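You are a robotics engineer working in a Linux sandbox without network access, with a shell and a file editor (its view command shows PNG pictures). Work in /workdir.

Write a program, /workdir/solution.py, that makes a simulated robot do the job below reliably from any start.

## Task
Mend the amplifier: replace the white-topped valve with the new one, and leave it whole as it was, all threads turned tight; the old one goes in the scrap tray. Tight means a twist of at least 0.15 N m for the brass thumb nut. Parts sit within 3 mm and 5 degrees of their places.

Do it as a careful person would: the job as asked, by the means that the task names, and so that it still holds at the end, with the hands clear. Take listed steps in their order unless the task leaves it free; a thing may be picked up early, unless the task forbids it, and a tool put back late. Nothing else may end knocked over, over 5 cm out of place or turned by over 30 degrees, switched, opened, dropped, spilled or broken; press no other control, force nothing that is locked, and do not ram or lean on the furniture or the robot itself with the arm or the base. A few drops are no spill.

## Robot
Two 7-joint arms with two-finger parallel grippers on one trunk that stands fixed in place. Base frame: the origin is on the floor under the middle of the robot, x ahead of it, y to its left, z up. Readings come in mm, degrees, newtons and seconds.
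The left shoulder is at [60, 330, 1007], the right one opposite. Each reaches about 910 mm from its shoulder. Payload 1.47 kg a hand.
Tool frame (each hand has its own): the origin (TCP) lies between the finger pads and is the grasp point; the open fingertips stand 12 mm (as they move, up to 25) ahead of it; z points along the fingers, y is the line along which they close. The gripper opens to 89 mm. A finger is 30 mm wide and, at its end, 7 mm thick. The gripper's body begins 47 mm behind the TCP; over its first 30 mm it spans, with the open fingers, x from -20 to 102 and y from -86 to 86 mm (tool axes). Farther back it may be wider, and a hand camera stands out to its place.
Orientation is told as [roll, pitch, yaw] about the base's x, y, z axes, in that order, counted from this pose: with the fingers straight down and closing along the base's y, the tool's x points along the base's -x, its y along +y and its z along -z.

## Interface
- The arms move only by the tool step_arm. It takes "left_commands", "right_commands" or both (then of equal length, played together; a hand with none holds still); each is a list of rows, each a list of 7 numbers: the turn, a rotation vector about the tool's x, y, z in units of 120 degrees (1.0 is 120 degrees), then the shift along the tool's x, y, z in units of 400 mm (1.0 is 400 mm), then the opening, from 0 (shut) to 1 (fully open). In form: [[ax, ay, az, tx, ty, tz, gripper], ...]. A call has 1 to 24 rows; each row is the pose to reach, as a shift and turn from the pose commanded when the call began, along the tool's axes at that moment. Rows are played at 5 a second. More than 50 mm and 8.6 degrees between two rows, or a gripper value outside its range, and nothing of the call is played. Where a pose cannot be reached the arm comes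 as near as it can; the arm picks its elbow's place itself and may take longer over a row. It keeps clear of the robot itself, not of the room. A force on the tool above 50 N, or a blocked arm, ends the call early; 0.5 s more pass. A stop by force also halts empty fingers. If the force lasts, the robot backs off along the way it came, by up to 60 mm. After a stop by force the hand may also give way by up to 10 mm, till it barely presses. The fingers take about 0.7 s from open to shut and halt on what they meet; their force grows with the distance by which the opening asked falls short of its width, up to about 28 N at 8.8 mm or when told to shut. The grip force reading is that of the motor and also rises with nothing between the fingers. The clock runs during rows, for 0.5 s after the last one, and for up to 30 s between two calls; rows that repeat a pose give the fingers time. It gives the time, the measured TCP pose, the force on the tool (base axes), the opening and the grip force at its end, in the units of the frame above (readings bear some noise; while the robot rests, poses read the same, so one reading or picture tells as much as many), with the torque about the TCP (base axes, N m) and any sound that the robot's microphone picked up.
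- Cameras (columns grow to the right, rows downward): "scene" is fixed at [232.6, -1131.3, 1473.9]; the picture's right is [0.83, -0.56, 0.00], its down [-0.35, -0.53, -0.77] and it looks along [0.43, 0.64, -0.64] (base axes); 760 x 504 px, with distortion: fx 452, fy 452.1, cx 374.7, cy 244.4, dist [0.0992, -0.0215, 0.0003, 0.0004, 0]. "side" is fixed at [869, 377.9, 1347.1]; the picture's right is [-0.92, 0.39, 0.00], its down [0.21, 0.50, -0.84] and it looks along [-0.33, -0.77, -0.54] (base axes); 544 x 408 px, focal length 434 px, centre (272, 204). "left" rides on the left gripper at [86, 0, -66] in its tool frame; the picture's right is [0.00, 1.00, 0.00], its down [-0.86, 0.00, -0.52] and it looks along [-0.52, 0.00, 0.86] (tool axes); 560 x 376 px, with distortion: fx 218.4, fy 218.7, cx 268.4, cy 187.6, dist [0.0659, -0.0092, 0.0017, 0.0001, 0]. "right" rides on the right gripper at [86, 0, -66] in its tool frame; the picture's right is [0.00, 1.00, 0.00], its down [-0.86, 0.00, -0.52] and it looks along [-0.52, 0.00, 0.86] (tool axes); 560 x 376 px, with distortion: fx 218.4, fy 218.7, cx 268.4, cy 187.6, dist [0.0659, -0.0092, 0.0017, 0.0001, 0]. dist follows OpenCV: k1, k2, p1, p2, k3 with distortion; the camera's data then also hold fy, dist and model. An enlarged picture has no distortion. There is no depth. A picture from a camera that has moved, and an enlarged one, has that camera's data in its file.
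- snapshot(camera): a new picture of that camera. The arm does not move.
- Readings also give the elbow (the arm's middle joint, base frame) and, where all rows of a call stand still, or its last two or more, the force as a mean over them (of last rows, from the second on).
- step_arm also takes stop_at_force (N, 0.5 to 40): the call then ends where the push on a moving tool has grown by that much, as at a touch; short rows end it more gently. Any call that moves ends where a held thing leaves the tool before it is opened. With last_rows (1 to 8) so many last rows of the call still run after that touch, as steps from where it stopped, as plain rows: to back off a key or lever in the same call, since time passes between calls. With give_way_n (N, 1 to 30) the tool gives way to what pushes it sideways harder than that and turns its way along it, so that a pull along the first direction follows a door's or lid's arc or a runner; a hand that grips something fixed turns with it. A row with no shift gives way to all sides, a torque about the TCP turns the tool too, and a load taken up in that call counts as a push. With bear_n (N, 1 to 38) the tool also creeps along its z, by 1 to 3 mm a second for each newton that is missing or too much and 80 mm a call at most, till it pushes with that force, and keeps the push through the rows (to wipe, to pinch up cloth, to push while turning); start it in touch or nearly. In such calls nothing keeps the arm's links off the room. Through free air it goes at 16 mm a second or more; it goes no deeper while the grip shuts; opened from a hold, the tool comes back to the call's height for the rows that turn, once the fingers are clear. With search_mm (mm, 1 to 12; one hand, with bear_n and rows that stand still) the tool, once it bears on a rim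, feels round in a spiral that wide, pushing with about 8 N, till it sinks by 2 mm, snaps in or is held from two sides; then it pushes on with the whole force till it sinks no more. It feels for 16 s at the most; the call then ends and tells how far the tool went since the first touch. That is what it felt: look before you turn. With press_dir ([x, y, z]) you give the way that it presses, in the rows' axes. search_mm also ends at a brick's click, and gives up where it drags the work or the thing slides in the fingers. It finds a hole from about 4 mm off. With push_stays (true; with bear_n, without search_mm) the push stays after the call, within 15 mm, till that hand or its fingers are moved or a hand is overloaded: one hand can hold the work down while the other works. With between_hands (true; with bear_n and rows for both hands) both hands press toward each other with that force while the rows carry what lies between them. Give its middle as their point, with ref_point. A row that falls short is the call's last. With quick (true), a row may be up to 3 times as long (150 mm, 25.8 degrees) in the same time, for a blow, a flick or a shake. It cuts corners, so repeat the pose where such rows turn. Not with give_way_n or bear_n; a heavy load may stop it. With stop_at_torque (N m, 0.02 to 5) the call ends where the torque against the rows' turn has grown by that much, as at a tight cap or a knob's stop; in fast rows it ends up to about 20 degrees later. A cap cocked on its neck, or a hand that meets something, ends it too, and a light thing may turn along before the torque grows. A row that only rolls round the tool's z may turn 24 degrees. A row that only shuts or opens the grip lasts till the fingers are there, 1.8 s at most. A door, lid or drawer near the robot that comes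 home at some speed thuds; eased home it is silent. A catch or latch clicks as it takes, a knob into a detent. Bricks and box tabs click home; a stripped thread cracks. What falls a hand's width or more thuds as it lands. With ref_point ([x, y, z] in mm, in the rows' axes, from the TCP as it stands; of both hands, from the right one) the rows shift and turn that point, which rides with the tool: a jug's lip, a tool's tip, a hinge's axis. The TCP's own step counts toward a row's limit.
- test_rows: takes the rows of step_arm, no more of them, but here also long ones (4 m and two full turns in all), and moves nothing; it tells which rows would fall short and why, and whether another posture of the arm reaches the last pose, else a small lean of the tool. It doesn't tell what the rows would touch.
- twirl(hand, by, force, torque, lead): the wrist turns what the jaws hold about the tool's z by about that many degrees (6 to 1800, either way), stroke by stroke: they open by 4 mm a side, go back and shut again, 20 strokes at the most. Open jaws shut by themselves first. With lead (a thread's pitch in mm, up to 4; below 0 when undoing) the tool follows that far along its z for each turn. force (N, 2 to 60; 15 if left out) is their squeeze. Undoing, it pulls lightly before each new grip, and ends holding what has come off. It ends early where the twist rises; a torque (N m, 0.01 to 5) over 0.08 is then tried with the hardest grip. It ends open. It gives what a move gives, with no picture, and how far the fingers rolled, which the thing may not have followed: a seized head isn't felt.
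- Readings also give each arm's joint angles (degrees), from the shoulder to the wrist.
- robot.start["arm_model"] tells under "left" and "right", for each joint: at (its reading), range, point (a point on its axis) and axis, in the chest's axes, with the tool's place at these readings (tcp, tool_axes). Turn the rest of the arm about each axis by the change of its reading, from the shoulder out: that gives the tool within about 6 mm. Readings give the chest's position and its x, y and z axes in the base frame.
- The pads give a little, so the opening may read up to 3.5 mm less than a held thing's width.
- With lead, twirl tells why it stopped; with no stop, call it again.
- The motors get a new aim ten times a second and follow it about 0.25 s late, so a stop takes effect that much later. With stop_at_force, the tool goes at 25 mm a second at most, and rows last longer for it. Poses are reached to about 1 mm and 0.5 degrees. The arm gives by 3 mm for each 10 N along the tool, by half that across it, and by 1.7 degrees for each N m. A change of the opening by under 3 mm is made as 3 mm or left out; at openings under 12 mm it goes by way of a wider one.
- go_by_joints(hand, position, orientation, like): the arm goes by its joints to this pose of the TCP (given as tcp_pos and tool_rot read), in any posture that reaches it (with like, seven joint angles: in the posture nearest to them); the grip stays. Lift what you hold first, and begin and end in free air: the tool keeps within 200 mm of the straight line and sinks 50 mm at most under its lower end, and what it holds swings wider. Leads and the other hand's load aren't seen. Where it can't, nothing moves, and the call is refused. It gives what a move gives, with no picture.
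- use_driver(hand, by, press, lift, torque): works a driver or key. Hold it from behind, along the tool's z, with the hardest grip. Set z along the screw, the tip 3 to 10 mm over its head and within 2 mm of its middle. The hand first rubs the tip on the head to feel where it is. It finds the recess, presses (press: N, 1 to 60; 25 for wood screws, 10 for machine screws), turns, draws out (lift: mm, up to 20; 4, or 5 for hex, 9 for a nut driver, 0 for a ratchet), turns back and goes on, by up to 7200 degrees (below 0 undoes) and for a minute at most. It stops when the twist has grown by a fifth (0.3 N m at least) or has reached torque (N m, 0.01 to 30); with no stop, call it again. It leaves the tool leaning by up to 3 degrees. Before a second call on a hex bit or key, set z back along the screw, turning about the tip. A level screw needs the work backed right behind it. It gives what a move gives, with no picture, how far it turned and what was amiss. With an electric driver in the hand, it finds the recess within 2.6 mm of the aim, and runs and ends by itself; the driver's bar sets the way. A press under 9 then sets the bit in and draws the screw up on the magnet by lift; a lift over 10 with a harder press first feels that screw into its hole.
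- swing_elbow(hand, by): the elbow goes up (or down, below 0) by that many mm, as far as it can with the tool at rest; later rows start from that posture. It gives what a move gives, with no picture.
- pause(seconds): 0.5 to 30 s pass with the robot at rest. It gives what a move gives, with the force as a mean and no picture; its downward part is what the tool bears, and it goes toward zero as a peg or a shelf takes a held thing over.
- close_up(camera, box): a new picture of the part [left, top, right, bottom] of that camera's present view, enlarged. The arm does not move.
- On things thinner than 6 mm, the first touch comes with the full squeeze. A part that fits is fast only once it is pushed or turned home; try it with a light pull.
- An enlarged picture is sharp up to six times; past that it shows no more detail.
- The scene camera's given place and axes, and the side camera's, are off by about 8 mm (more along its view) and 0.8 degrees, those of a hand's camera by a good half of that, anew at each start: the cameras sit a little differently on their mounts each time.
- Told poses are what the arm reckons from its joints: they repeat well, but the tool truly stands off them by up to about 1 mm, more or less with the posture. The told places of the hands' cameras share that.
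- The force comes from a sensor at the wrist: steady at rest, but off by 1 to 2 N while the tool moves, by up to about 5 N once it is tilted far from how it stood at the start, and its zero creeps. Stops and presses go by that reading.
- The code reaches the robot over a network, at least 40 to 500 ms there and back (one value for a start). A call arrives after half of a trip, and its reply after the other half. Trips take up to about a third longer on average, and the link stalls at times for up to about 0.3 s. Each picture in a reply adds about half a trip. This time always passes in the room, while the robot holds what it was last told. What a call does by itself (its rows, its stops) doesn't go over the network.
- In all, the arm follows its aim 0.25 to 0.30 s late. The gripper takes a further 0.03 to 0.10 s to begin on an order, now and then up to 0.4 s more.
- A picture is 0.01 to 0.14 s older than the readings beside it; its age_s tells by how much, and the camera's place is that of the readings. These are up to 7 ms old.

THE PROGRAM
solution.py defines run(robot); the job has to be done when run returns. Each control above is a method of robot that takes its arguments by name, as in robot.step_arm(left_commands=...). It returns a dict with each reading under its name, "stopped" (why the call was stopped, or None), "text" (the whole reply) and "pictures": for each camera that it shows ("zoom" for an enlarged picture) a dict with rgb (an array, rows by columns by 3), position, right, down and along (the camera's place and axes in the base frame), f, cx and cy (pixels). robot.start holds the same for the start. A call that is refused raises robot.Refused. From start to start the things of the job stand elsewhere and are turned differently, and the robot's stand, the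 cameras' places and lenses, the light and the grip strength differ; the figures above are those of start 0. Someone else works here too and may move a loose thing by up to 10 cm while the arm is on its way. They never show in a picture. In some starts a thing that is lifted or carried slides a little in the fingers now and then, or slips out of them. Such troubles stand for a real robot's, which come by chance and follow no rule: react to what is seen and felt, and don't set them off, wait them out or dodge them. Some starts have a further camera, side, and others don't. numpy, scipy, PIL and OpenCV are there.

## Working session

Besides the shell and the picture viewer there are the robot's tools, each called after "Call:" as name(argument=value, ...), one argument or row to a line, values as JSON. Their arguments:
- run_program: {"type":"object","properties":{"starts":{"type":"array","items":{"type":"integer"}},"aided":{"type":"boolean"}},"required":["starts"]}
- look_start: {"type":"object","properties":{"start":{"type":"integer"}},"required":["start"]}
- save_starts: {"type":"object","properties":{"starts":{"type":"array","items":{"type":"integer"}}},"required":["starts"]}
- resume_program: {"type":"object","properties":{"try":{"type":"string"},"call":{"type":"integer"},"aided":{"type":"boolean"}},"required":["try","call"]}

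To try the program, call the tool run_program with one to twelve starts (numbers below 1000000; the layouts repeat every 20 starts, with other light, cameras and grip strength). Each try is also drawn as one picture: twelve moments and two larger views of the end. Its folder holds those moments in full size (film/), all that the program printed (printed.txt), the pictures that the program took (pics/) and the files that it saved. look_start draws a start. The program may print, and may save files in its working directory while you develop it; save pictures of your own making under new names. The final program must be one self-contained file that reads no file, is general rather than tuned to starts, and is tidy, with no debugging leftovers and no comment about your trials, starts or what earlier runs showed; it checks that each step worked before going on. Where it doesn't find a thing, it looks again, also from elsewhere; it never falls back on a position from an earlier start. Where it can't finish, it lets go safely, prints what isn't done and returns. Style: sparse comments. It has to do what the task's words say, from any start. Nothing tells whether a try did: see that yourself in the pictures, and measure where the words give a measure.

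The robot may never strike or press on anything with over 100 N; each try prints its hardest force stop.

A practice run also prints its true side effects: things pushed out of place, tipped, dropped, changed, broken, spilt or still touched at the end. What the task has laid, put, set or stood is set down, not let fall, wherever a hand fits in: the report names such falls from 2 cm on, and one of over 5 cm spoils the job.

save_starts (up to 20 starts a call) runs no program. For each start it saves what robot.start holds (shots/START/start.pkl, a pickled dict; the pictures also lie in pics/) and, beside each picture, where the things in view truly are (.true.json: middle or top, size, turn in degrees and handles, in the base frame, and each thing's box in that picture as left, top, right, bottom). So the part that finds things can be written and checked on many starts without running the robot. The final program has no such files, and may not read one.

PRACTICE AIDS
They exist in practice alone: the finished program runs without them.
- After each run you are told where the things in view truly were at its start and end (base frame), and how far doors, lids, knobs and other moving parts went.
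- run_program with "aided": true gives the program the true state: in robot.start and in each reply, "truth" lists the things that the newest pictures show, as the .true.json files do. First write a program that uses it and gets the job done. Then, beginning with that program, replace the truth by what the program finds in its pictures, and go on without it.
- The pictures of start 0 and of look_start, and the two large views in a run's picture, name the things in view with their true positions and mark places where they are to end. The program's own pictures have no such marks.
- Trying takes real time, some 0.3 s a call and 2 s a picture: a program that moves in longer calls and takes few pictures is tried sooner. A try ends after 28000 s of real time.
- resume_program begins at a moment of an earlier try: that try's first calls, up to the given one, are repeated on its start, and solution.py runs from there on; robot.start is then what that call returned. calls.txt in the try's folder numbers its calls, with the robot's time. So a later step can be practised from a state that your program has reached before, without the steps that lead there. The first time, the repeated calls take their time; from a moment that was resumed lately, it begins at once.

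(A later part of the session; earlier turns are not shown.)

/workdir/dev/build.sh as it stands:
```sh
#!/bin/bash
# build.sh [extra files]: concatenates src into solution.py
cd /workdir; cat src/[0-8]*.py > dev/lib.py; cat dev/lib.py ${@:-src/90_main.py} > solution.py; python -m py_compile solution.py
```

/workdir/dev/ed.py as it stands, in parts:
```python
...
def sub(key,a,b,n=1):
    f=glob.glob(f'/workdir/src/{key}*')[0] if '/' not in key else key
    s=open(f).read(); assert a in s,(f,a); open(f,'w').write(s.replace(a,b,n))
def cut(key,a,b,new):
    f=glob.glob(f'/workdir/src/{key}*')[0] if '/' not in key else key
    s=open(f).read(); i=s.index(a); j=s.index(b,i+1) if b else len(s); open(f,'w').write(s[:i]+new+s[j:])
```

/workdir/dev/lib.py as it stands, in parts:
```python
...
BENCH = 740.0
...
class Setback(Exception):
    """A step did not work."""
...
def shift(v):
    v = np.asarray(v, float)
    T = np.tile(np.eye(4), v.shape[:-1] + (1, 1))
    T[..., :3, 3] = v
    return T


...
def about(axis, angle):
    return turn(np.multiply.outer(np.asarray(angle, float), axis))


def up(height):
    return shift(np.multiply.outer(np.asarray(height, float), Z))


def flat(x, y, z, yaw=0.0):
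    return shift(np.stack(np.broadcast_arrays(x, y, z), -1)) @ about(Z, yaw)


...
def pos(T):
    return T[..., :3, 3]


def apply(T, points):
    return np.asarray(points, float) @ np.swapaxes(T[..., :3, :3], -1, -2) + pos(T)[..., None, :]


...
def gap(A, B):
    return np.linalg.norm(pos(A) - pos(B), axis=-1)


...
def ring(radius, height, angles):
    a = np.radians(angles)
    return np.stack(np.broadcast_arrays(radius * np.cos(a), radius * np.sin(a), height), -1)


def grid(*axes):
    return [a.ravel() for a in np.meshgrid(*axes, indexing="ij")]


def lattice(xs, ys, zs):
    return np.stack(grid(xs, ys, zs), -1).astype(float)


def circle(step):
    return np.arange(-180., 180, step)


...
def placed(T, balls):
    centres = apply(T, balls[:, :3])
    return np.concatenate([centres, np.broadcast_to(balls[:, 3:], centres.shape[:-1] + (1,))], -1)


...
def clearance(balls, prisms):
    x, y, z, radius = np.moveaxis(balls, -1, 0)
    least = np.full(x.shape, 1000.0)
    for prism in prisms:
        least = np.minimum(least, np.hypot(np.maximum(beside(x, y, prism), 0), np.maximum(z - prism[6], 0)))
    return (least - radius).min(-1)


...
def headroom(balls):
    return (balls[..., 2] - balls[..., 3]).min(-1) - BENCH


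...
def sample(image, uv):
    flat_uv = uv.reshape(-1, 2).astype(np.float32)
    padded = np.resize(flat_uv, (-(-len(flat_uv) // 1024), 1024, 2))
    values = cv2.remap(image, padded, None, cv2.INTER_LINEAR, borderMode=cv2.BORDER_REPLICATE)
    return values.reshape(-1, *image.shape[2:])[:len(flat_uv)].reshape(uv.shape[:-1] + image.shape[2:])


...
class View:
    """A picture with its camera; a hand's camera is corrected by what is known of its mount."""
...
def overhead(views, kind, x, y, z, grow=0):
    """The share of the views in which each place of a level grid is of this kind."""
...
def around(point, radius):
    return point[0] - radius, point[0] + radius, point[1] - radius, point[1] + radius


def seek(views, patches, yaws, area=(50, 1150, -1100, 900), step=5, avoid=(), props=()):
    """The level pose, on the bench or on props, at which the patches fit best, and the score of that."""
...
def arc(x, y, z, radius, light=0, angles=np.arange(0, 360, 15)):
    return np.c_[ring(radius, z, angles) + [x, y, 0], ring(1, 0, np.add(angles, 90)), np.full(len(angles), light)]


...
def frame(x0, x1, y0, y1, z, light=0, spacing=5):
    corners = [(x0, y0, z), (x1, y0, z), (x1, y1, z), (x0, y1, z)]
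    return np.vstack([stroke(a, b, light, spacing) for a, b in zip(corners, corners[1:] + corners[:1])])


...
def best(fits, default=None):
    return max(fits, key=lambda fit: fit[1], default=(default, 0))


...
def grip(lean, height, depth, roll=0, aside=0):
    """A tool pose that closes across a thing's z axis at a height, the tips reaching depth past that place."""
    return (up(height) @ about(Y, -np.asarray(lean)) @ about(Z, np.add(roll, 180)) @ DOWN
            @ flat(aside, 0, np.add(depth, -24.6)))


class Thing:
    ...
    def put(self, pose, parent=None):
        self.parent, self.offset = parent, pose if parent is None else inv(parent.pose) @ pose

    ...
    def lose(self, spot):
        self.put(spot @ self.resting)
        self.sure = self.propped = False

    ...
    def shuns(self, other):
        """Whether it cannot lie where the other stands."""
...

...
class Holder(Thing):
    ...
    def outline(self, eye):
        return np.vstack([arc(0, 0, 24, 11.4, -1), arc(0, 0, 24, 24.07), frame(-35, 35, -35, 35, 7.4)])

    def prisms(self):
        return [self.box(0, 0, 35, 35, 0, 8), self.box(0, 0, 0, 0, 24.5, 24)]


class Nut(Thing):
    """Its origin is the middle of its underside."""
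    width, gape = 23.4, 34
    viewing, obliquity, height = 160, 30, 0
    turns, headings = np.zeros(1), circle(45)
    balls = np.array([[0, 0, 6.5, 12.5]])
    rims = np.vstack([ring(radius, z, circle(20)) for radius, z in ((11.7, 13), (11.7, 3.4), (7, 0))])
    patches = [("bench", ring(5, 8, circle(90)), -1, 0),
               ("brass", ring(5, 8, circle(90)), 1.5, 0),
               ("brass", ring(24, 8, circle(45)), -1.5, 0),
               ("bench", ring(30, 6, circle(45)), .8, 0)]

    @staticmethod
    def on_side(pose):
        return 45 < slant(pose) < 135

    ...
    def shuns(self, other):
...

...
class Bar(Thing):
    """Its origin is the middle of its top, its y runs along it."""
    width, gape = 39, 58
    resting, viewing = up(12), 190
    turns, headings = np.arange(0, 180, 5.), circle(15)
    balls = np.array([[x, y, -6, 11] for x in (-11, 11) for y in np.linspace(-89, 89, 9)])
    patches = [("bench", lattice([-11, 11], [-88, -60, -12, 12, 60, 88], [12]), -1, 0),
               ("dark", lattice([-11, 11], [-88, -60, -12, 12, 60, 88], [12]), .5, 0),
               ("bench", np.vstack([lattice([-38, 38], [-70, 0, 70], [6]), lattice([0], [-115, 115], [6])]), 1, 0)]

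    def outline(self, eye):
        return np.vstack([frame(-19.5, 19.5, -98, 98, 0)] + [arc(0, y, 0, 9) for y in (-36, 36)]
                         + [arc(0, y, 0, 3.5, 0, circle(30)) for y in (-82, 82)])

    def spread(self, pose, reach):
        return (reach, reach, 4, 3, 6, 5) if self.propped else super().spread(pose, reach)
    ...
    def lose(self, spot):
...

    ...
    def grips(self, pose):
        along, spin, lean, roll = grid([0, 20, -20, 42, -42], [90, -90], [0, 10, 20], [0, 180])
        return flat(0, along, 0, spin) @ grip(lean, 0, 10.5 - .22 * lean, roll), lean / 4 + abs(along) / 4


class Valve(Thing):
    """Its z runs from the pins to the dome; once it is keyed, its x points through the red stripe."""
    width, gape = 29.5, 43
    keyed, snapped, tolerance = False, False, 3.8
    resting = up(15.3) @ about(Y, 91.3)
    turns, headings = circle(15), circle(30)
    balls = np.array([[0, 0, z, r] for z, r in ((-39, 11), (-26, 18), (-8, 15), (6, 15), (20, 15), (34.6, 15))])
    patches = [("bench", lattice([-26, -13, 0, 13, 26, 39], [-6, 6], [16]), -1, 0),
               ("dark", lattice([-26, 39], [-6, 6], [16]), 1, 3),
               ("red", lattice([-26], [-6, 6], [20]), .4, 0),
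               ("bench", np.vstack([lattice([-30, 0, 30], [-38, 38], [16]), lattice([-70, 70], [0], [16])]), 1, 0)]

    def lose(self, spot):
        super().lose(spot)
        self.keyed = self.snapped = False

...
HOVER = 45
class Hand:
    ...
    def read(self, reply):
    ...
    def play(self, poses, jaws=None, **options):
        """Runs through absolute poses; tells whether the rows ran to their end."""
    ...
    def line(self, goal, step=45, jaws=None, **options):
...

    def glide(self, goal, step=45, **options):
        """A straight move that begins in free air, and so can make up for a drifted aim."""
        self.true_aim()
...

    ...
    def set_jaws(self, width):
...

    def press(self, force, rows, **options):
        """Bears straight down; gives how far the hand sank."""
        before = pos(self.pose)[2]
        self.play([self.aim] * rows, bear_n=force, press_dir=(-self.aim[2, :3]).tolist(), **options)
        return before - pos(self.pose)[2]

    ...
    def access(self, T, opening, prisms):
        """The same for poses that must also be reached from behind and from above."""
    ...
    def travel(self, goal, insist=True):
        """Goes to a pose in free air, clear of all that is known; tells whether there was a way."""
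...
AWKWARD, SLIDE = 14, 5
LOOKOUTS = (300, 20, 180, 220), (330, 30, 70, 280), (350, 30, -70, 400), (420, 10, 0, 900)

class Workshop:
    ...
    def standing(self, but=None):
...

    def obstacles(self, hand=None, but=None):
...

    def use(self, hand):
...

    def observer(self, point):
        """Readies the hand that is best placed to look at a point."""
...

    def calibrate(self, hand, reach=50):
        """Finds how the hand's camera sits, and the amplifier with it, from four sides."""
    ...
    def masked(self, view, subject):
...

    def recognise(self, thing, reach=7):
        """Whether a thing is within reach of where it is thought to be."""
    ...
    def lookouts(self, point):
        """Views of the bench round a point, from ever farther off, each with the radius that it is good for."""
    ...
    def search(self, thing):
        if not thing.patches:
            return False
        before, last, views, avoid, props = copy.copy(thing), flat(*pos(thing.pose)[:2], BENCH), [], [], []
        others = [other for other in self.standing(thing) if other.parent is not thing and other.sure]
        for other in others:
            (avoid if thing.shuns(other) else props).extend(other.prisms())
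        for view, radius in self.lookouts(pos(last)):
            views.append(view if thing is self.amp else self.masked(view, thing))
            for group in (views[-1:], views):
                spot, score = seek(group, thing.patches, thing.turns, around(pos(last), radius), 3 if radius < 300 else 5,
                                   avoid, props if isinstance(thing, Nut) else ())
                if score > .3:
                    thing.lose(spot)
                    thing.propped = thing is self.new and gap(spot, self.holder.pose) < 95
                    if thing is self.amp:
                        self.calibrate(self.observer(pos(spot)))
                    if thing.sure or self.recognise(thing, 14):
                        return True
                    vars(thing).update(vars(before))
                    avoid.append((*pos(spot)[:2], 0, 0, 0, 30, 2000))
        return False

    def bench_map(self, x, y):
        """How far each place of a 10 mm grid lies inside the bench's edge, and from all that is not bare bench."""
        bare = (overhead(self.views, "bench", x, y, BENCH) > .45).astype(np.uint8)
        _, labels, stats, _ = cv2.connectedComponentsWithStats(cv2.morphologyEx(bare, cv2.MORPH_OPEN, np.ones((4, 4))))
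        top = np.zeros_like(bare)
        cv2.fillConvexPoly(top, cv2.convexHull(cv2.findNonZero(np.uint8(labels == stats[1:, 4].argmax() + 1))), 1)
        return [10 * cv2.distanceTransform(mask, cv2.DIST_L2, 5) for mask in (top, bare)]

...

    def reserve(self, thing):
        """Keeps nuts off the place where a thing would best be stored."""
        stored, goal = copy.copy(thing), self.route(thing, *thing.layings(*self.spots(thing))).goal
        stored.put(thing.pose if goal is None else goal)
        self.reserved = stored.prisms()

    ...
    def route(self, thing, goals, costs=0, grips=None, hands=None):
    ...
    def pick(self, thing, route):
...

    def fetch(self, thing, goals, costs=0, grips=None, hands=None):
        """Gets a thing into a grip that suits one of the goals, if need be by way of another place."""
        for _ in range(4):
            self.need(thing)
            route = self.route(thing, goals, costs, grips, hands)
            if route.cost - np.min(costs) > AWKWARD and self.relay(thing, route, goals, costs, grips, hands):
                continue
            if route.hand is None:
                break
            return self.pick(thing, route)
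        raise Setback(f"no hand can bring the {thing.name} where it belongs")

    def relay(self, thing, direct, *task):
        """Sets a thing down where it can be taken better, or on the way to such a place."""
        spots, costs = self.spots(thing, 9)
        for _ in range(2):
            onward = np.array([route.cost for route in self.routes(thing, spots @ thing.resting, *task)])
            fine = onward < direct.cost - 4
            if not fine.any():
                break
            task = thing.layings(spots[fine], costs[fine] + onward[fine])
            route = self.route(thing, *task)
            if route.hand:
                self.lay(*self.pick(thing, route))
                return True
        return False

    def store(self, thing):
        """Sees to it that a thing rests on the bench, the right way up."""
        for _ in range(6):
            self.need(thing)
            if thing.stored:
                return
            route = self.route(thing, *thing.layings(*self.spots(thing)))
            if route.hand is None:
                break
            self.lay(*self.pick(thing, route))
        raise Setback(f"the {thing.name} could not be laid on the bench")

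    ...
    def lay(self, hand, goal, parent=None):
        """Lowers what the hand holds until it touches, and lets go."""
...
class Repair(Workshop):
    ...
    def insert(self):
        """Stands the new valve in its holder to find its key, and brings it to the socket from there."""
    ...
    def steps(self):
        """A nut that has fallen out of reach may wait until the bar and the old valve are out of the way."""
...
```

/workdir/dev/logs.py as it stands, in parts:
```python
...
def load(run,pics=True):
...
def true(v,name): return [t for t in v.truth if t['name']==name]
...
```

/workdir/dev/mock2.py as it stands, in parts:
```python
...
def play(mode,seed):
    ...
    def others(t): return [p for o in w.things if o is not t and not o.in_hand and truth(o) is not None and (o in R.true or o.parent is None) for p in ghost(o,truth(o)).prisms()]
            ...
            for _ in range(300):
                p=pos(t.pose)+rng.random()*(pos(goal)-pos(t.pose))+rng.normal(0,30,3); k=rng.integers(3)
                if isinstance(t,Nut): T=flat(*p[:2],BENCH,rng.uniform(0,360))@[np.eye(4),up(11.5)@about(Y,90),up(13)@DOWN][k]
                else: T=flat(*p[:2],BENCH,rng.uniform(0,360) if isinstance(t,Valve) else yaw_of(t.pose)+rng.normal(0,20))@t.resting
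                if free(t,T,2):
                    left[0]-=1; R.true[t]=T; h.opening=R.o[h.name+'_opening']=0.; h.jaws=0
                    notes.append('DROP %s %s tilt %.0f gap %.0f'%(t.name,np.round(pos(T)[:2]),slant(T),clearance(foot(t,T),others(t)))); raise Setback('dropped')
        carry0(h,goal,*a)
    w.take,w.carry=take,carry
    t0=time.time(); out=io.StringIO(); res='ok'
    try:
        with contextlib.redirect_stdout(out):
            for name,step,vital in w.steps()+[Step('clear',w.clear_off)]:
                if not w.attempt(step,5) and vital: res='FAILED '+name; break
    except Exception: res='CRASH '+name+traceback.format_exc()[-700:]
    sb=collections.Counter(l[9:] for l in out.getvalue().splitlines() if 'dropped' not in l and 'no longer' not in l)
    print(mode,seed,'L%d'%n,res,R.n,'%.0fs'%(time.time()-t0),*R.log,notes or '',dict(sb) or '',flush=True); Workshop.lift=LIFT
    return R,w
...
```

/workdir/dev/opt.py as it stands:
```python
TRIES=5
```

View /workdir/runs/023_start56/film/11_663s.png

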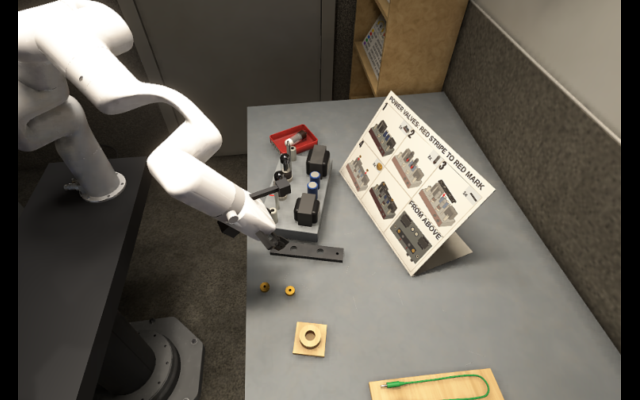

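```bash
cd /workdir; python - <<'E'
import sys; sys.path.insert(0,'/workdir/dev')
from logs import *
last={}
for r in load('023_start56',False):
    for t in r[3].get('truth') or []:
        if t['name'] in('retaining bar','valve power amplifier'):
            c=np.array(t['centre'])
            if t['name'] not in last or np.abs(c-last[t['name']]).max()>3: print(r[0],r[1],r[3].get('clock'),t['name'],c,t['yaw'],list(r[3]['pictures']))
            last[t['name']]=c
E
cat runs/023_start56/printed.txt | head -30; sed -n 280,292p runs/023_start56/calls.txt | cut -c1-200
```

```text
0 start 0.0 valve power amplifier [648. 203. 821.] -106.0 ['scene', 'right', 'left', 'side']
0 start 0.0 retaining bar [609. 214. 884.] -106.0 ['scene', 'right', 'left', 'side']
221 step_arm 478.8 retaining bar [610. 215. 929.] -106.0 []
222 step_arm 480.4 retaining bar [610. 214. 965.] -106.0 []
223 go_by_joints 483.1 retaining bar [701. -40. 861.] 165.0 []
224 step_arm 484.4 retaining bar [701. -40. 791.] 165.0 []
225 step_arm 486.6 retaining bar [701. -40. 762.] 165.0 []
226 step_arm 488.8 retaining bar [701. -40. 746.] 165.0 []
287 step_arm 605.3 retaining bar [654.  12. 746.] 166.0 []
Setback: the valve holder was not found
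Setback: the fingers met something beside the bar
Setback: no hand can bring the bar where it belongs
Setback: no hand can bring the bar where it belongs
Setback: no hand can bring the bar where it belongs
Setback: no hand can bring the bar where it belongs
Not done: put the bar back
280 595.7 s step_arm
281 595.9 s close_up
282 598.5 s step_arm
283 601.8 s go_by_joints
284 603.3 s step_arm
285 603.6 s close_up
286 605.3 s step_arm
287 607.9 s step_arm
288 609.2 s step_arm
289 611.4 s step_arm
290 613.1 s step_arm
291 615.9 s go_by_joints
292 620.1 s go_by_joints
```

```bash
cd /workdir; cat > dev/t_moved2.py <<'E'
import sys,glob,os; sys.path.insert(0,'/workdir/dev')
from logs import *
for d in sorted(glob.glob('/workdir/runs/0[12]*')):
    if not os.path.exists(d+'/log.pkl'): continue
    last=None; lo=None
    try: R=load(os.path.basename(d),False)
    except Exception as e: continue
    seen={}
    for r in R:
        o=r[3]
        if not o.get('truth'): continue
        tcps=[np.array(o[h+'_tcp_pos']) for h in('left','right')]; op=[o[h+'_opening'] for h in('left','right')]
        by={}
        for t in o['truth']: by.setdefault(t['name'],[]).append(t)
        for name,ts in by.items():
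            if 'centre' not in ts[0]: continue
            for t in ts:
                c=np.array(t['centre']); old=seen.get(name,[])
                if old and len(old)>=len(ts):
                    ds=[np.linalg.norm(c-x) for x in old]; i=int(np.argmin(ds))
                    if ds[i]>20 and abs(c[2]-old[i][2])<3 and c[2]<830 and min(np.linalg.norm(p-c) for p in tcps)>35:
                        print(os.path.basename(d),r[0],r[1],'%.0fs'%o['clock'],name,old[i],'->',c,'d %.0f'%ds[i],'hand at %.0f'%min(np.linalg.norm(p-old[i]) for p in tcps),'<'.join(r[4][2:6]))
            cs=[np.array(t['centre']) for t in ts]
            if len(cs)>=len(seen.get(name,[])): seen[name]=cs
            else:
                for c in cs:
                    i=int(np.argmin([np.linalg.norm(c-x) for x in seen[name]])); seen[name][i]=c
E
python dev/t_moved2.py 2>&1 | cut -c1-200 | head -40; ls runs | cut -c1-3 | sort | uniq -c | tail -12 | tr '\n' ' '; cat /tmp/m_drop_1.txt /tmp/m_drop_2.txt | grep -v " ok " | cut -c1-330
```

```text
Traceback (most recent call last):
  File "/workdir/dev/t_moved2.py", line 12, in <module>
    tcps=[np.array(o[h+'_tcp_pos']) for h in('left','right')]; op=[o[h+'_opening'] for h in('left','right')]
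                   ~^^^^^^^^^^^^^^
KeyError: 'left_tcp_pos'
      2 012       6 013      12 014      12 015       1 016       1 017       1 018       1 019       8 020      12 021      10 022      12 023 drop 200 L0 FAILED tighten the second nut 294 39s unreach@cal<use<observer nR90 nR65 fR0 sR0 bR0 oR20 nR16 nR16 bR0 sR0 ['DROP new valve [ 613. -668.] tilt 91 gap 53', 'DROP second nut [ 750. -216.] tilt 90 gap 5'] {'the second nut could not be laid on the bench': 4}
drop 220 L0 FAILED put the old valve in the scrap tray 199 120s unreach@cal<use<observer nR90 nR65 fR0 sR0 bR0 oR20 ['DROP old valve [561. -60.] tilt 91 gap 6'] {'no hand can bring the old valve where it belongs': 4}
```

```bash
cd /workdir; sed -i "s/        if not o.get('truth'): continue/        if not o.get('truth') or 'left_tcp_pos' not in o: continue/" dev/t_moved2.py; python dev/t_moved2.py 2>&1 | cut -c1-200 | head -40; ps aux | grep mock2 | head -3 | cut -c1-150; wc -l /tmp/m_drop_*
```

```text
020_start15 149 pause 368s brass thumb nut [721. 146. 752.] -> [725. 169. 751.] d 23 hand at 416 guarded<attempt<run<<module>
020_start19 77 pause 173s brass thumb nut [ 836. -355.  752.] -> [ 862. -383.  751.] d 38 hand at 320 <lambda><guarded<attempt<run
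020_start5 147 step_arm 316s brass thumb nut [563.  67. 751.] -> [564. -75. 751.] d 142 hand at 353 drop<bar<guarded<attempt
021_start21 343 step_arm 638s brass thumb nut [ 290. -791.  746.] -> [ 323. -836.  746.] d 56 hand at 65 glide<travel<take<fetch
021_start21 344 step_arm 639s brass thumb nut [ 323. -836.  746.] -> [ 338. -857.  746.] d 26 hand at 86 take<fetch<screw_on<guarded
021_start30 234 step_arm 507s retaining bar [ 610. -130.  746.] -> [ 580. -135.  746.] d 30 hand at 61 glide<take<fetch<refit_bar
023_start56 287 step_arm 605s retaining bar [701. -40. 746.] -> [654.  12. 746.] d 70 hand at 62 glide<take<pick<fetch
023_start58 309 go_by_joints 629s brass thumb nut [ 764. -300.  746.] -> [ 755. -369.  747.] d 70 hand at 66 travel<<genexpr><face<glances
023_start59 140 step_arm 341s brass thumb nut [553. -70. 753.] -> [ 515. -131.  751.] d 72 hand at 221 recover<attempt<run<<module>
agent     8043  0.0  0.0   4320  2644 ?        S    04:19   0:00 grep mock2
   6 /tmp/m_drop_1.txt
   4 /tmp/m_drop_2.txt
  10 total
```

```bash
cd /workdir; cat dev/ed.py dev/x_slip.py dev/mock.py; head -30 dev/x_ins.py
```

```text
import glob
def sub(key,a,b,n=1):
    f=glob.glob(f'/workdir/src/{key}*')[0] if '/' not in key else key
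    s=open(f).read(); assert a in s,(f,a); open(f,'w').write(s.replace(a,b,n))
def cut(key,a,b,new):
    f=glob.glob(f'/workdir/src/{key}*')[0] if '/' not in key else key
    s=open(f).read(); i=s.index(a); j=s.index(b,i+1) if b else len(s); open(f,'w').write(s[:i]+new+s[j:])

def RESUME(repair, R):
    """practice only: lets things fall so that the recovery gets exercised"""
    rng = np.random.default_rng(int(abs(R.start['left_joint angles'][0] * 100) + R.start['pictures']['scene']['rgb'].sum() % 1000))
    seen, plan = set(), {}
    lift0, play0, joints0 = Workshop.lift, Hand.play, Hand.by_joints
    def drop(hand):
        thing = hand.held; plan.clear(); T = thing.pose
        play0(hand, [hand.aim] * 4, thing.gape + 10); play0(hand, [hand.aim] * 4, 0)
        if hand.opening > 3: play0(hand, [hand.aim] * 3, thing.gape + 10); hand.opening = 0
        hand.stopped = 'the held thing left the tool'
        o = R.snapshot(camera='scene')
        c = [t for t in R.truth if t['name'] == NAMES[thing.name]]
        msg = ['DROP', thing.name, np.round(apply(inv(repair.amp.pose), [pos(T)])[0]).tolist(), '->', *[(np.round(apply(inv(repair.amp.pose), [t['centre']])[0]).tolist(), t['tilt']) for t in c]]
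        R.note(*msg); print(*msg)
    def due(hand):
        if hand.held and 'k' in plan:
            plan['k'] -= 1
            if plan['k'] < 0: drop(hand); return True
    def lift(w, hand, thing, *a):
        key = thing.name, R.tag, thing.parent and thing.parent.name
        plan.clear()
        if key not in seen and key[:2] + (None,) not in seen and rng.random() < ODDS[type(thing).__name__]: plan['k'] = rng.choice(WHEN)
        seen.add(key); lift0(w, hand, thing, *a)
    def play(hand, *a, **k):
        r = play0(hand, *a, **k)
        return False if 'stop_at_force' not in k and 'bear_n' not in k and due(hand) or k.get('stop_at_force') == 22 and due(hand) else r
    def by_joints(hand, *a):
        joints0(hand, *a); due(hand)
    Workshop.lift, Hand.play, Hand.by_joints = lift, play, by_joints
    for name in ('touch', 'let_go'):
        def wrap_(f): return lambda *a, **k: (plan.clear(), f(*a, **k))[1]
        setattr(Workshop, name, wrap_(getattr(Workshop, name)))
ODDS = dict(Nut=.7, Bar=.4, Valve=.35); WHEN = [0, 0, 1, 1, 2, 3]; TRIES = 6
"""kinematic mock: checks logic and planning, not vision"""
import sys,time,pickle,traceback; sys.path.insert(0,'/workdir/dev')
import numpy as np, lib as L; from lib import *
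LAY=pickle.load(open('/workdir/dev/lay2.pkl','rb'))
def stack():
    f=sys._getframe(1); o=[]
    while f: o.append(f.f_code.co_name); f=f.f_back
    return o
class Mock:
    class Refused(Exception): pass
    def __init__(s,n):
        s.start=pickle.load(open(f'/workdir/shots/{n%20}/start.pkl','rb')); s.o={k:v for k,v in s.start.items() if k!='pictures'}; s.n=0; s.turned=0; s.hook=lambda *a:None; s.log=[]
    def put(s,h,T,q=None):
        H=s.H[h]
        if q is None:
            q,c=H.chain.solve(T[None]); q=q[0]
            if c[0]==np.inf: s.log.append('unreach@'+'<'.join(stack()[4:7]))
        s.o[h+'_tcp_pos']=pos(T).tolist(); s.o[h+'_tool_rot']=Rotation.from_matrix((T@DOWN)[:3,:3]).as_euler('xyz',degrees=True).tolist(); s.o[h+'_joint angles']=list(q); s.T[h]=T
    def go_by_joints(s,hand,position,orientation,like):
        T=shift(position); T[:3,:3]=Rotation.from_euler('xyz',orientation,degrees=True).as_matrix()@DOWN[:3,:3]; s.put(hand,T,like); s.n+=1
        return s.reply(hand,None)
    def reply(s,h,stopped):
        return dict(s.o,stopped=s.hook(s,h,stack()) or stopped,text='heard: snap' if 'press_home' in stack() else '')
    def step_arm(s,**k):
        h='left' if 'left_commands' in k else 'right'; rows=np.array(k[h+'_commands']); st=stack(); s.n+=1; stopped=None
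        d=np.diff(np.vstack([np.zeros(7),rows]),axis=0)
        assert len(rows)<=24 and np.linalg.norm(d[:,3:6],axis=1).max()*400<=50 and rows[:,6].max()<=1, st
        for a,b in zip(np.vstack([np.zeros(7),rows]),rows):
            v=rotvec(inv(turn(a[:3]*120))@turn(b[:3]*120)); assert np.linalg.norm(v)<=8.6 or (np.linalg.norm(v[:2])<.7 and abs(v[2])<=24),(v,st)
        r=rows[-1]; T=s.T[h]@shift(r[3:6]*400)@turn(r[:3]*120); s.o[h+'_wrist_torque']=[0,0,.3*('tighten' in st)]
        if 'stop_at_force' in k:
            if 'undo' in st:
                s.turned+=1
                if 'unscrew' not in st or s.turned%3: T,stopped=s.T[h],'force'
            elif 'lay' in st and k['stop_at_force']==3: T,stopped=up(16)@T,'force'
            elif 'touch' in st: T,stopped=up(7)@T,'force'
            
        if 'stop_at_torque' in k and min(n.height for n in s.w.nuts if gap(n.pose,T)<60)<.3: stopped='torque'; T=s.T[h]@shift(rows[2,3:6]*400)@turn(rows[2,:3]*120)
        s.put(h,T)
        if r[6]>0: s.o[h+'_opening']=r[6]*JAWS
        elif s.H[h].jaws>0: s.o[h+'_opening']=min((t for t in s.w.things if hasattr(t,'width') and t.offset is not None),key=lambda t:gap(t.pose@up(10*isinstance(t,Nut)),T@up(15))).width
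        return s.reply(h,stopped)
    def picture(s,c):
        p=dict(s.start['pictures'][c]); p['rgb']=p['rgb']*0; s.n+=1
        if c in s.T:
            C=s.T[c]@CAMERA; p.update(position=pos(C),right=C[:3,0],down=C[:3,1],along=C[:3,2])
        return p
    def snapshot(s,camera): return dict(pictures={camera:s.picture(camera)})
    def close_up(s,camera,box): return dict(pictures=dict(zoom=s.picture(camera)))
real_seek,real_over=L.seek,L.overhead
def setup(n):
    R=Mock(n); w=Repair(R); R.w=w; R.H={h.name:h for h in w.hands}; R.T={h.name:h.pose for h in w.hands}; l=LAY[n%20]
    F=lambda p,d=0:flat(p[0],p[1],BENCH,p[2]+d)
    R.true={w.amp:F(l['amp'],-90),w.tray:F(l['tray'],90),w.holder:F(l['holder']),w.new:F(l['new'],-90)@w.new.resting}
    def seek(views,patches,yaws,*a,**k):
        for t,T in R.true.items():
            if t.patches is patches: return flat(*pos(T)[:2],BENCH,azimuth(T[:3,2]) if isinstance(t,Valve) else yaw_of(T)),.9
        return real_seek(views,patches,yaws,*a,**k)
    L.seek=seek; L.overhead=lambda views,*a,**k:real_over([v for v in views if v.rgb.any()],*a,**k)
    def fit(t,v,reach):
        if t in R.true and t.parent is None:
            return (R.true[t],.9) if gap(R.true[t],t.pose)<reach+8 else (t.pose,.1)
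        return t.pose,.9
    Thing.fit=Nut.fit=Valve.fit=fit; Valve.stripe=lambda t,v:0. if t.keyed or abs(wrap(yaw_of(t.pose)-yaw_of(w.amp.pose)))<5 or getattr(t,'seen',0) else setattr(t,'seen',1) or 37.*n%360
    def cal(s,h,*a):
        h.set_jaws(JAWS); p=apply(s.amp.pose,[[0,0,110]])[0]
        assert sum(h.face(p,230,25,azimuth(p-h.chain.shoulder)+d) for d in(-120,-40,40,120))>2
        h.calibrated=s.amp.sure=True; s.amp.put(R.true[s.amp])
    Workshop.calibrate=cal; Repair.whiteness=lambda s,k:k[1,3]
    lift=Workshop.lift
    def lift2(h,t,*a): R.true.pop(t,None); R.log.append('%s%s%.0f'%(t.name[0],h.name[0].upper(),slant(inv(inv(t.pose)@h.pose)@DOWN))); lift(w,h,t,*a)
    w.lift=lift2
    return R,w
def go(n,prep=None):
    R,w=setup(n); t0=time.time()
    if prep: prep(R,w)
    try:
        for name,step,vital in w.steps()+[Step('clear',w.clear_off)]:
            if not w.attempt(step) and vital: raise Setback()
        res='ok'
    except Setback as e: res='FAILED %s: %s'%(name,e)
    except Exception: res='CRASH '+name+traceback.format_exc()[-700:]
    print(n,res,R.n,'calls %.0fs'%(time.time()-t0),*R.log,flush=True)
if __name__=='__main__':
    for n in sys.argv[1:] or range(20): go(int(n))

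def run(robot):
    R = Rec(robot); h = Hand(R, HAND, lambda hand=None: []); h.jaws = 0
    T0 = h.pose; z0 = T0[2, 3] - 23
    def tv():
        c = [t for t in R.truth if t['name'] == 'valve']; t = min(c, key=lambda t: np.linalg.norm(np.array(t['centre']) - pos(h.pose)))
        return '%s y%s t%s' % (t['centre'], t['yaw'], t['tilt'])
    c = np.array(CENTRE)
    np.set_printoptions(precision=1)
    for mode, dx, dy, dyaw in TRIALS:
        T = shift([dx, dy, 0]) @ shift(c) @ about(Z, dyaw) @ shift(-c) @ T0
        h.glide(T); h.play([h.aim]); h.glide(up(-30) @ T, step=4, stop_at_force=4)
        st = lambda s: ['|', s, pos(h.pose) - pos(T) + [0, 0, 23], h.force, 'SNAP' if 'snap' in h.text else '']
        out = st('touch')
        dn = (-h.aim[2, :3]).tolist()
        h.play([h.aim] * 5, bear_n=10, press_dir=dn)
        out += st('10')
        try:
            if mode == 'give':
                h.play([h.aim] * 10, bear_n=28, press_dir=dn, give_way_n=2); out += st('28')
            else:
                for f, gain in ((17, .3), (27, .3)):
                    h.play([shift(h.force * [gain, gain, 0]) @ h.aim] * 6, bear_n=f, press_dir=dn); out += st(str(f))
        except R.Refused as e: out += [e]
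        out += [tv()]
        h.play([h.aim] * 5, bear_n=5, press_dir=h.aim[2, :3].tolist())
        print(mode, (dx, dy, dyaw), *out, tv())
        h.line(up(T0[2, 3] - h.pose[2, 3] + 15) @ h.pose, step=8)
```

```bash
cd /workdir; cat > /tmp/e.py <<'E'
import sys; sys.path.insert(0,'/workdir/dev')
from ed import *
sub('40','''        return np.vstack([arc(0, 0, 24, 11.4, -1), arc(0, 0, 24, 24.07), frame(-35, 35, -35, 35, 7.4)])

''','''        return np.vstack([arc(0, 0, 24, 11.4, -1), arc(0, 0, 24, 24.07), frame(-35, 35, -35, 35, 7.4)])

    def spread(self, pose, reach):
        return (2 * reach, 2 * reach, 0, 0, 0, 45) if reach > 10 else super().spread(pose, reach)

''')
sub('40','grid([0, 20, -20, 42, -42], [90, -90]','grid([0, 20, -20, 42, -42, 66, -66], [90, -90]')
cut('60','        before, last, views, avoid, props = copy','    def bench_map','''        before, last = copy.copy(thing), flat(*pos(thing.pose)[:2], BENCH)
        views, avoid, props, refuted = [], [], [], []
        for other in self.standing(thing):
            if other.sure and other.parent is not thing:
                (avoid if thing.shuns(other) else props).extend(other.prisms())
        for view, radius in self.lookouts(pos(last)):
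            views.append(view if thing is self.amp else self.masked(view, thing))
            for group, barred in ((views[-1:], []), (views, refuted)):
                spot, score = seek(group, thing.patches, thing.turns, around(pos(last), radius), 3 if radius < 300 else 5,
                                   avoid + barred, props if isinstance(thing, Nut) else ())
                if score > .3:
                    thing.lose(spot)
                    thing.propped = thing is self.new and gap(spot, self.holder.pose) < 95
                    if thing is self.amp:
                        self.calibrate(self.observer(pos(spot)))
                    if thing.sure or self.recognise(thing, 14):
                        return True
                    vars(thing).update(vars(before))
                    refuted.append((*pos(spot)[:2], 0, 0, 0, 30, 2000))
        return False

''')
cut('60','    def bench_map','    def reserve','''    def bench_map(self):
        """How far each place of the floor plan lies inside the bench's edge, and from all that is not bare bench."""
        bare = (overhead(self.views, "bench", *PLAN, BENCH) > .45).astype(np.uint8)
        _, labels, stats, _ = cv2.connectedComponentsWithStats(cv2.morphologyEx(bare, cv2.MORPH_OPEN, np.ones((4, 4))))
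        top = np.zeros_like(bare)
        cv2.fillConvexPoly(top, cv2.convexHull(cv2.findNonZero(np.uint8(labels == stats[1:, 4].argmax() + 1))), 1)
        return [10 * cv2.distanceTransform(mask, cv2.DIST_L2, 5) for mask in (top, bare)]

    def footing(self, thing, poses):
        """What it costs to leave a thing in these poses: it wants bare bench, far from the edge and from others."""
        balls = placed(poses, thing.balls) * [1, 1, 0, 1]
        cells = (balls[..., 1::-1] - [PLAN[1].min(), PLAN[0].min()]) / 10
        edge, blank = ((sample(distances, cells) - balls[..., 3]).min(-1) for distances in self.bench_map())
        room = clearance(balls, self.obstacles(but=thing) + self.blocked + self.reserved * isinstance(thing, Nut))
        cost = gap(poses, thing.pose) / 100 + np.where((edge > 25) & (blank > 12) & (room > 22), 0, np.inf)
        for distance, wanted in ((edge, 120), (room, 70), (clearance(balls, self.holder.prisms()), 90)):
            cost += 9 * (1 - np.minimum(distance / wanted, 1)) ** 2
        return cost

    def spots(self, thing, count=14):
        """The best free places on the bench for each hand, and what each costs."""
        x, y = (values[::2, ::2] for values in PLAN)
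        reaches = np.array([np.hypot(x - hand.chain.shoulder[0], y - hand.chain.shoulder[1]) for hand in self.hands])
        near = (reaches.min(0) < 780) & (self.bench_map()[1][::2, ::2] > 25)
        T = flat(x[near][:, None], y[near][:, None], BENCH, thing.headings)
        cost, chosen = self.footing(thing, T @ thing.resting), np.zeros(len(T), bool)
        for reach in reaches[:, near]:
            rank = cost.min(1) + np.maximum(reach - 700, 0) / 12
            for _ in range(count):
                i = rank.argmin()
                chosen[i], rank[gap(T[:, 0], T[i, 0]) < 35] = True, np.inf
        fine = chosen[:, None] & np.isfinite(cost)
        if not fine.any():
            if not thing.in_hand:
                list(self.lookouts(pos(thing.pose) * [1, 1, 0] + BENCH * Z))
            raise Setback(f"there is no room on the bench for the {thing.name}")
        return T[fine], cost[fine]

''')
sub('60','''LOOKOUTS =''','''PLAN = np.meshgrid(np.arange(-200, 1200, 10.), np.arange(-1200, 1200, 10.), indexing="ij")
LOOKOUTS =''')
sub('60','''            if route.hand is None:
                break
            return self.pick(thing, route)
''','''            if route.hand:
                return self.pick(thing, route)
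            if not self.drag(thing):
                break
''')
sub('60','''            if route.hand is None:
                break
            self.lay(*self.pick(thing, route))
        raise''','''            if route.hand:
                self.lay(*self.pick(thing, route))
            elif not self.drag(thing):
                break
        raise''')
sub('60','''    def store(self, thing):''','''    def drag(self, thing):
        """Draws a thing that no grip fits toward open bench, under the shut fingertips; tells whether it could."""
        balls, prisms = placed(thing.pose, thing.balls), self.obstacles(but=thing)
        if thing.parent or headroom(balls) > 3:
            return False
        moves = ring(np.array([[30], [55], [80]]), 0, circle(20)).reshape(-1, 3)
        swept = placed(shift(np.multiply.outer([.1, .3, .6], moves)) @ thing.pose, thing.balls)
        costs = self.footing(thing, shift(moves) @ thing.pose)
        costs[clearance(swept, prisms).min(0) < min(clearance(balls, prisms), 5) - .5] = np.inf
        tops = apply(thing.pose, thing.crest) + thing.girth * Z
        spin, lean = grid(circle(20), [8, 22, 36, 50])
        T = shift(tops)[:, None] @ about(Z, spin) @ grip(lean, 0, 0, 0, 14)
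        options = []
        for hand, i in itertools.product(self.hands, np.argsort(costs)[:8]):
            cost = hand.access(T, 0, prisms) + hand.access(shift(moves[i]) @ T, 0, prisms) + lean / 15
            cost += costs[i] + abs(thing.crest[:, 1:]).sum(1, keepdims=True) / 20
            options.append(((hand, T.reshape(-1, 4, 4)[cost.argmin()], moves[i]), -cost.min()))
        (hand, T, move), merit = best(options)
        if merit == -np.inf:
            return False
        self.use(hand)
        hand.travel(up(HOVER) @ T)
        hand.set_jaws(0)
        thing.sure = False
        if hand.glide(up(12) @ T, step=10, stop_at_force=6) and not hand.line(up(-6) @ T, step=4, stop_at_force=3):
            hand.press(4, 16, move)
            thing.put(shift(move) @ thing.pose)
        hand.glide(up(HOVER) @ hand.pose, step=10)
        return True

    def store(self, thing):''')
sub('50','''    def press(self, force, rows, **options):
        """Bears straight down; gives how far the hand sank."""
        before = pos(self.pose)[2]
        self.play([self.aim] * rows, bear_n=force, press_dir=(-self.aim[2, :3]).tolist(), **options)
''','''    def press(self, force, rows, move=(0, 0, 0), **options):
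        """Bears straight down, at rest or along a level move; gives how far the hand sank."""
        before, poses = pos(self.pose)[2], shift(np.outer(np.linspace(0, 1, rows), move)) @ self.aim
        self.play(poses, bear_n=force, press_dir=(-self.aim[2, :3]).tolist(), **options)
''')
sub('40','''    balls = np.array([[0, 0, 6.5, 12.5]])
''','''    balls = np.array([[0, 0, 6.5, 12.5]])
    crest, girth = np.array([[0, 0, 8.2]]), 8
''')
sub('40','''    balls = np.array([[x, y, -6, 11] for x in (-11, 11) for y in np.linspace(-89, 89, 9)])
''','''    balls = np.array([[x, y, -6, 11] for x in (-11, 11) for y in np.linspace(-89, 89, 9)])
    crest, girth = lattice([0], [0, 60, -60], [0]), 0
''')
sub('40','''    patches = [("bench", lattice([-26, -13, 0, 13, 26, 39]''','''    crest, girth = lattice([0], [0], [0, -26, 26]), 15
    patches = [("bench", lattice([-26, -13, 0, 13, 26, 39]''')
E
python /tmp/e.py; cat /tmp/m_drop_1.txt /tmp/m_drop_2.txt | cut -c1-330 | sed 's/unreach@cal<use<observer//' | grep -v " ok "; cat /tmp/m_drop_[12].txt | wc -l
```

```text
drop 200 L0 FAILED tighten the second nut 294 39s  nR90 nR65 fR0 sR0 bR0 oR20 nR16 nR16 bR0 sR0 ['DROP new valve [ 613. -668.] tilt 91 gap 53', 'DROP second nut [ 750. -216.] tilt 90 gap 5'] {'the second nut could not be laid on the bench': 4}
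drop 220 L0 FAILED put the old valve in the scrap tray 199 120s  nR90 nR65 fR0 sR0 bR0 oR20 ['DROP old valve [561. -60.] tilt 91 gap 6'] {'no hand can bring the old valve where it belongs': 4}
14
```

```bash
cd /workdir; cat dev/opt_x.py | head -40; echo ----; head -30 dev/x_drop.py; python - <<'E'
import sys; sys.path.insert(0,'/workdir/dev')
from logs import *
for run in ('016*','017*','018*','019*'):
    try: r=load(run,False)[0]; print(run,list(r[3].keys()), list(r[3]['pictures']))
    except Exception as e: print(run,e)
E
```

```text
HAND='left'; CENTRE=[682,142,0]
TRIALS=[('st',0,0,0),('give',0,0,0),('st',0,-1.5,0),('give',0,-1.5,0),('st',0,1.5,0),('give',0,1.5,0),('st',1,0,0),('give',1,0,0)]
----

def RESUME(repair, R):
    rng = np.random.default_rng(int(R.start['left_joint angles'][0] * 100) % 1000)
    def drop(thing):
        hand = repair.working
        hand.line(up(rng.uniform(-15, 10)) @ hand.aim)
        T = thing.pose; hand.held = None
        hand.set_jaws(thing.gape + 10); R.pause(seconds=2)
        hand.glide(back(hand.pose, 60)); hand.set_jaws(JAWS)
        thing.offset = thing.parent = None
        R.tag = 'dropped ' + thing.name; R.note('dropped', thing.name, pos(T))
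        p = pos(T) * [1, 1, 0] + (BENCH + 50) * Z
        for side in (-120, 0, 120, 180):
            if hand.face(p, 300, 30, azimuth(p - hand.chain.shoulder) + side): hand.snapshot()
        c = [t for t in R.truth if t['name'] == NAMES[thing.name]]
        print('DROP', thing.name, *[(np.round(apply(inv(repair.amp.pose), [t['centre']])[0]).tolist(), t['tilt'], t['yaw']) for t in c])
        R.note('dropped end'); R.tag = ''
        return c
    def nut(n):
        w = repair.wrench(n); repair.grasp(w, w.low); w.undo(); n.put(w.hand.pose @ inv(w.grip)); repair.lift(w.hand, n, HOVER - 15)
        if DROPNUT(n, repair): drop(n)
        else: repair.store(n)
    def bar():
        b = repair.bar
        repair.fetch(b, *b.layings(*repair.spots(b))); c = drop(b)
        if c and abs(c[0]['centre'][2] - 884) < 2: b.mount(repair.amp, b.home); repair.store(b)
        elif c and c[0]['centre'][2] > 830: raise Setback('bar askew')
    def valve():
        v = repair.old; beds, costs = repair.tray.beds()
        repair.fetch(v, *v.layings(repair.tray.pose @ beds, costs)); drop(v)
016* ['stopped', 'text', 'clock', 'left_tcp_pos', 'left_tool_rot', 'left_contact_force', 'left_mean force', 'left_wrist_torque', 'left_opening', 'left_grip_force', 'left_joint angles', 'left_elbow', 'right_tcp_pos', 'right_tool_rot', 'right_contact_force', 'right_mean force', 'right_wrist_torque', 'right_opening', 'right_grip_force', 'right_joint angles', 'right_elbow', "right joints allow a turn about the tool's z of", 'chest position', 'chest axes', 'truth', 'pictures', 'arm_model'] []
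017* ['stopped', 'text', 'clock', 'left_tcp_pos', 'left_tool_rot', 'left_contact_force', 'left_mean force', 'left_wrist_torque', 'left_opening', 'left_grip_force', 'left_joint angles', 'left_elbow', 'right_tcp_pos', 'right_tool_rot', 'right_contact_force', 'right_mean force', 'right_wrist_torque', 'right_opening', 'right_grip_force', 'right_joint angles', 'right_elbow', "left joints allow a turn about the tool's z of", 'the left tool went since the first touch', 'chest position', 'chest axes', 'stopped in row 2 (left hand)', 'truth', 'pictures', 'arm_model'] []
018* ['stopped', 'text', 'clock', 'left_tcp_pos', 'left_tool_rot', 'left_contact_force', 'left_mean force', 'left_wrist_torque', 'left_opening', 'left_grip_force', 'left_joint angles', 'left_elbow', 'right_tcp_pos', 'right_tool_rot', 'right_contact_force', 'right_mean force', 'right_wrist_torque', 'right_opening', 'right_grip_force', 'right_joint angles', 'right_elbow', "left joints allow a turn about the tool's z of", 'chest position', 'chest axes', 'truth', 'pictures', 'arm_model'] []
019* ['stopped', 'text', 'clock', 'left_tcp_pos', 'left_tool_rot', 'left_contact_force', 'left_mean force', 'left_wrist_torque', 'left_opening', 'left_grip_force', 'left_joint angles', 'left_elbow', 'right_tcp_pos', 'right_tool_rot', 'right_contact_force', 'right_mean force', 'right_wrist_torque', 'right_opening', 'right_grip_force', 'right_joint angles', 'right_elbow', "left joints allow a turn about the tool's z of", 'chest position', 'chest axes', 'truth', 'pictures', 'arm_model'] []
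```

```bash
cd /workdir; cat > dev/x_res.py <<'E'

def _load(run):
    out = []
    with open(f'/workdir/runs/{run}/log.pkl', 'rb') as f:
        while True:
            try: r = pickle.load(f)
            except Exception: break
            out.append(r)
    return out


def _pics(o): return {c: dict(p, rgb=cv2.imdecode(p['rgb'], 1)) for c, p in o['pictures'].items()}


_init = Workshop.__init__
def _init2(w, robot):
    robot.start = dict(robot.start, pictures=_pics(_load(RUN)[0][3])); _init(w, robot)
Workshop.__init__ = _init2


def RESUME(w, R):
    names = {t.name: t for t in w.things} | {h.name: h for h in w.hands}; w.views = []
    for m, name, k, o, st, tg in _load(RUN):
        if name == 'state':
            for t, d in o['things'].items():
                names[t].__dict__.update(d); names[t].parent = names.get(d['parent'])
            for h, d in o['hands'].items(): names[h].__dict__.update(d)
            if tg == TAG: break
        if 'left_tcp_pos' in o:
            for h in w.hands: h.read(o)
        if name in ('snapshot', 'start'):
            w.views += [View(p, names.get(c)) for c, p in _pics(o).items()]
    for h in w.hands: h.read(R.start); h.aim = h.pose; h.jaws = h.opening
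    w.working = names[WORKING]
    globals()['FIRST'] = [s.name for s in w.steps()].index(TAG)
    if 'AFTER' in globals(): AFTER(w, R)
E
cat > /tmp/o.py <<'E'
RUN='023_start56'; TAG='put the bar back'; WORKING='left'; TRIES=4; LAST=-4
def AFTER(w,R):
    w.bar.sure=False
    g0=Bar.grips
    def g(s,p):
        P,c=g0(s,p); k=c<16; return P[k],c[k]
    Bar.grips=g
E
dev/build.sh dev/rec.py dev/main.py dev/x_res.py /tmp/o.py; python - <<'E'
import sys; sys.path.insert(0,'/workdir/dev')
from ed import *
sub('/workdir/dev/mock.py',"""            elif 'touch' in st:""","""            elif 'drag' in st and k['stop_at_force']==3: T,stopped=up(6)@T,'force'
            elif 'touch' in st:""")
sub('/workdir/dev/mock.py',"""        elif s.H[h].jaws>0:""","""        elif 'drag' in st: s.o[h+'_opening']=0
        elif s.H[h].jaws>0:""")
sub('/workdir/dev/mock2.py',"""    w.take,w.carry=take,carry
""","""    drag0=w.drag
    def drag(t):
        p=t.pose; r=drag0(t); notes.append('DRAG %s %s %.0f'%(t.name,r,gap(p,t.pose)))
        if r: R.true[t]=shift(pos(t.pose-p))@R.true.get(t,p)
        return r
    w.take,w.carry,w.drag=take,carry,drag
""")
E
pkill -f mock2.py; python -W ignore dev/mock2.py drop 200 201 | cut -c1-500
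```

```text
drop 200 L0 FAILED tighten the second nut 294 43s unreach@cal<use<observer nR90 nR65 fR0 sR0 bR0 oR20 nR16 nR16 bR0 sR0 ['DROP new valve [ 613. -668.] tilt 91 gap 53', 'DROP second nut [ 750. -216.] tilt 90 gap 5', 'DRAG second nut False 0', 'DRAG second nut False 0', 'DRAG second nut False 0', 'DRAG second nut False 0'] {'the second nut could not be laid on the bench': 4}
```

Call:
resume_program(
  try="023_start56",
  call=290,
  aided=true,
)

```text
start 56: the program ran to its end; ended at 727 s after 53 calls; force stops 0; side effects: none; picture: runs/024_start56/film.png
truly, at the start (base frame, mm): valve power amplifier middle [648.0, 203.0, 821.0], turned -106.0 degrees; retaining bar middle [609.0, 214.0, 884.0], turned -106.0 degrees; valve middle [620.0, 249.0, 840.0], turned -106.0 degrees; valve middle [534.0, -185.0, 755.0], turned -23.0 degrees; brass thumb nut middle [633.0, 293.0, 897.0], turned -106.0 degrees; brass thumb nut middle [586.0, 136.0, 897.0], turned -106.0 degrees; white-topped valve middle [599.0, 180.0, 840.0], turned -106.0 degrees; poweramp scrap top [658.0, 469.0, 744.0], turned -67.0 degrees; power amplifier presence knob middle [526.0, 117.0, 771.0], turned to 100.0 degrees (shut 0.0, open 270.0); power amplifier level knob middle [539.0, 160.0, 771.0], turned to 100.0 degrees (shut 0.0, open 270.0); valve holder middle [638.0, -219.0, 752.0], turned -103.0 degrees
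truly, at the end (base frame, mm): valve power amplifier middle [648.0, 203.0, 821.0], turned -106.0 degrees; retaining bar middle [610.0, 215.0, 884.0], turned -107.0 degrees; valve middle [620.0, 249.0, 840.0], turned -106.0 degrees; valve middle [599.0, 179.0, 840.0], turned -107.0 degrees; brass thumb nut middle [539.0, -81.0, 746.0], turned -179.0 degrees; brass thumb nut middle [602.0, -99.0, 746.0], turned 16.0 degrees; white-topped valve middle [666.0, 475.0, 759.0], turned 118.0 degrees; poweramp scrap top [658.0, 469.0, 744.0], turned -67.0 degrees; power amplifier level knob middle [539.0, 160.0, 771.0], turned to 100.0 degrees (shut 0.0, open 270.0); power amplifier presence knob middle [526.0, 117.0, 771.0], turned to 100.0 degrees (shut 0.0, open 270.0); scrap tray middle [658.0, 469.0, 755.0], turned -67.0 degrees; amplifier leaflet middle [944.0, 134.0, 873.0], turned -74.0 degrees
truly, parts that move: power amplifier presence knob turns from 0 (shut) to 270 (open) degrees: 100 at the start, 100 to 100 on the way, 100 at the end; power amplifier level knob turns from 0 (shut) to 270 (open) degrees: 100 at the start, 100 to 100 on the way, 100 at the end
done, calls 53
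```

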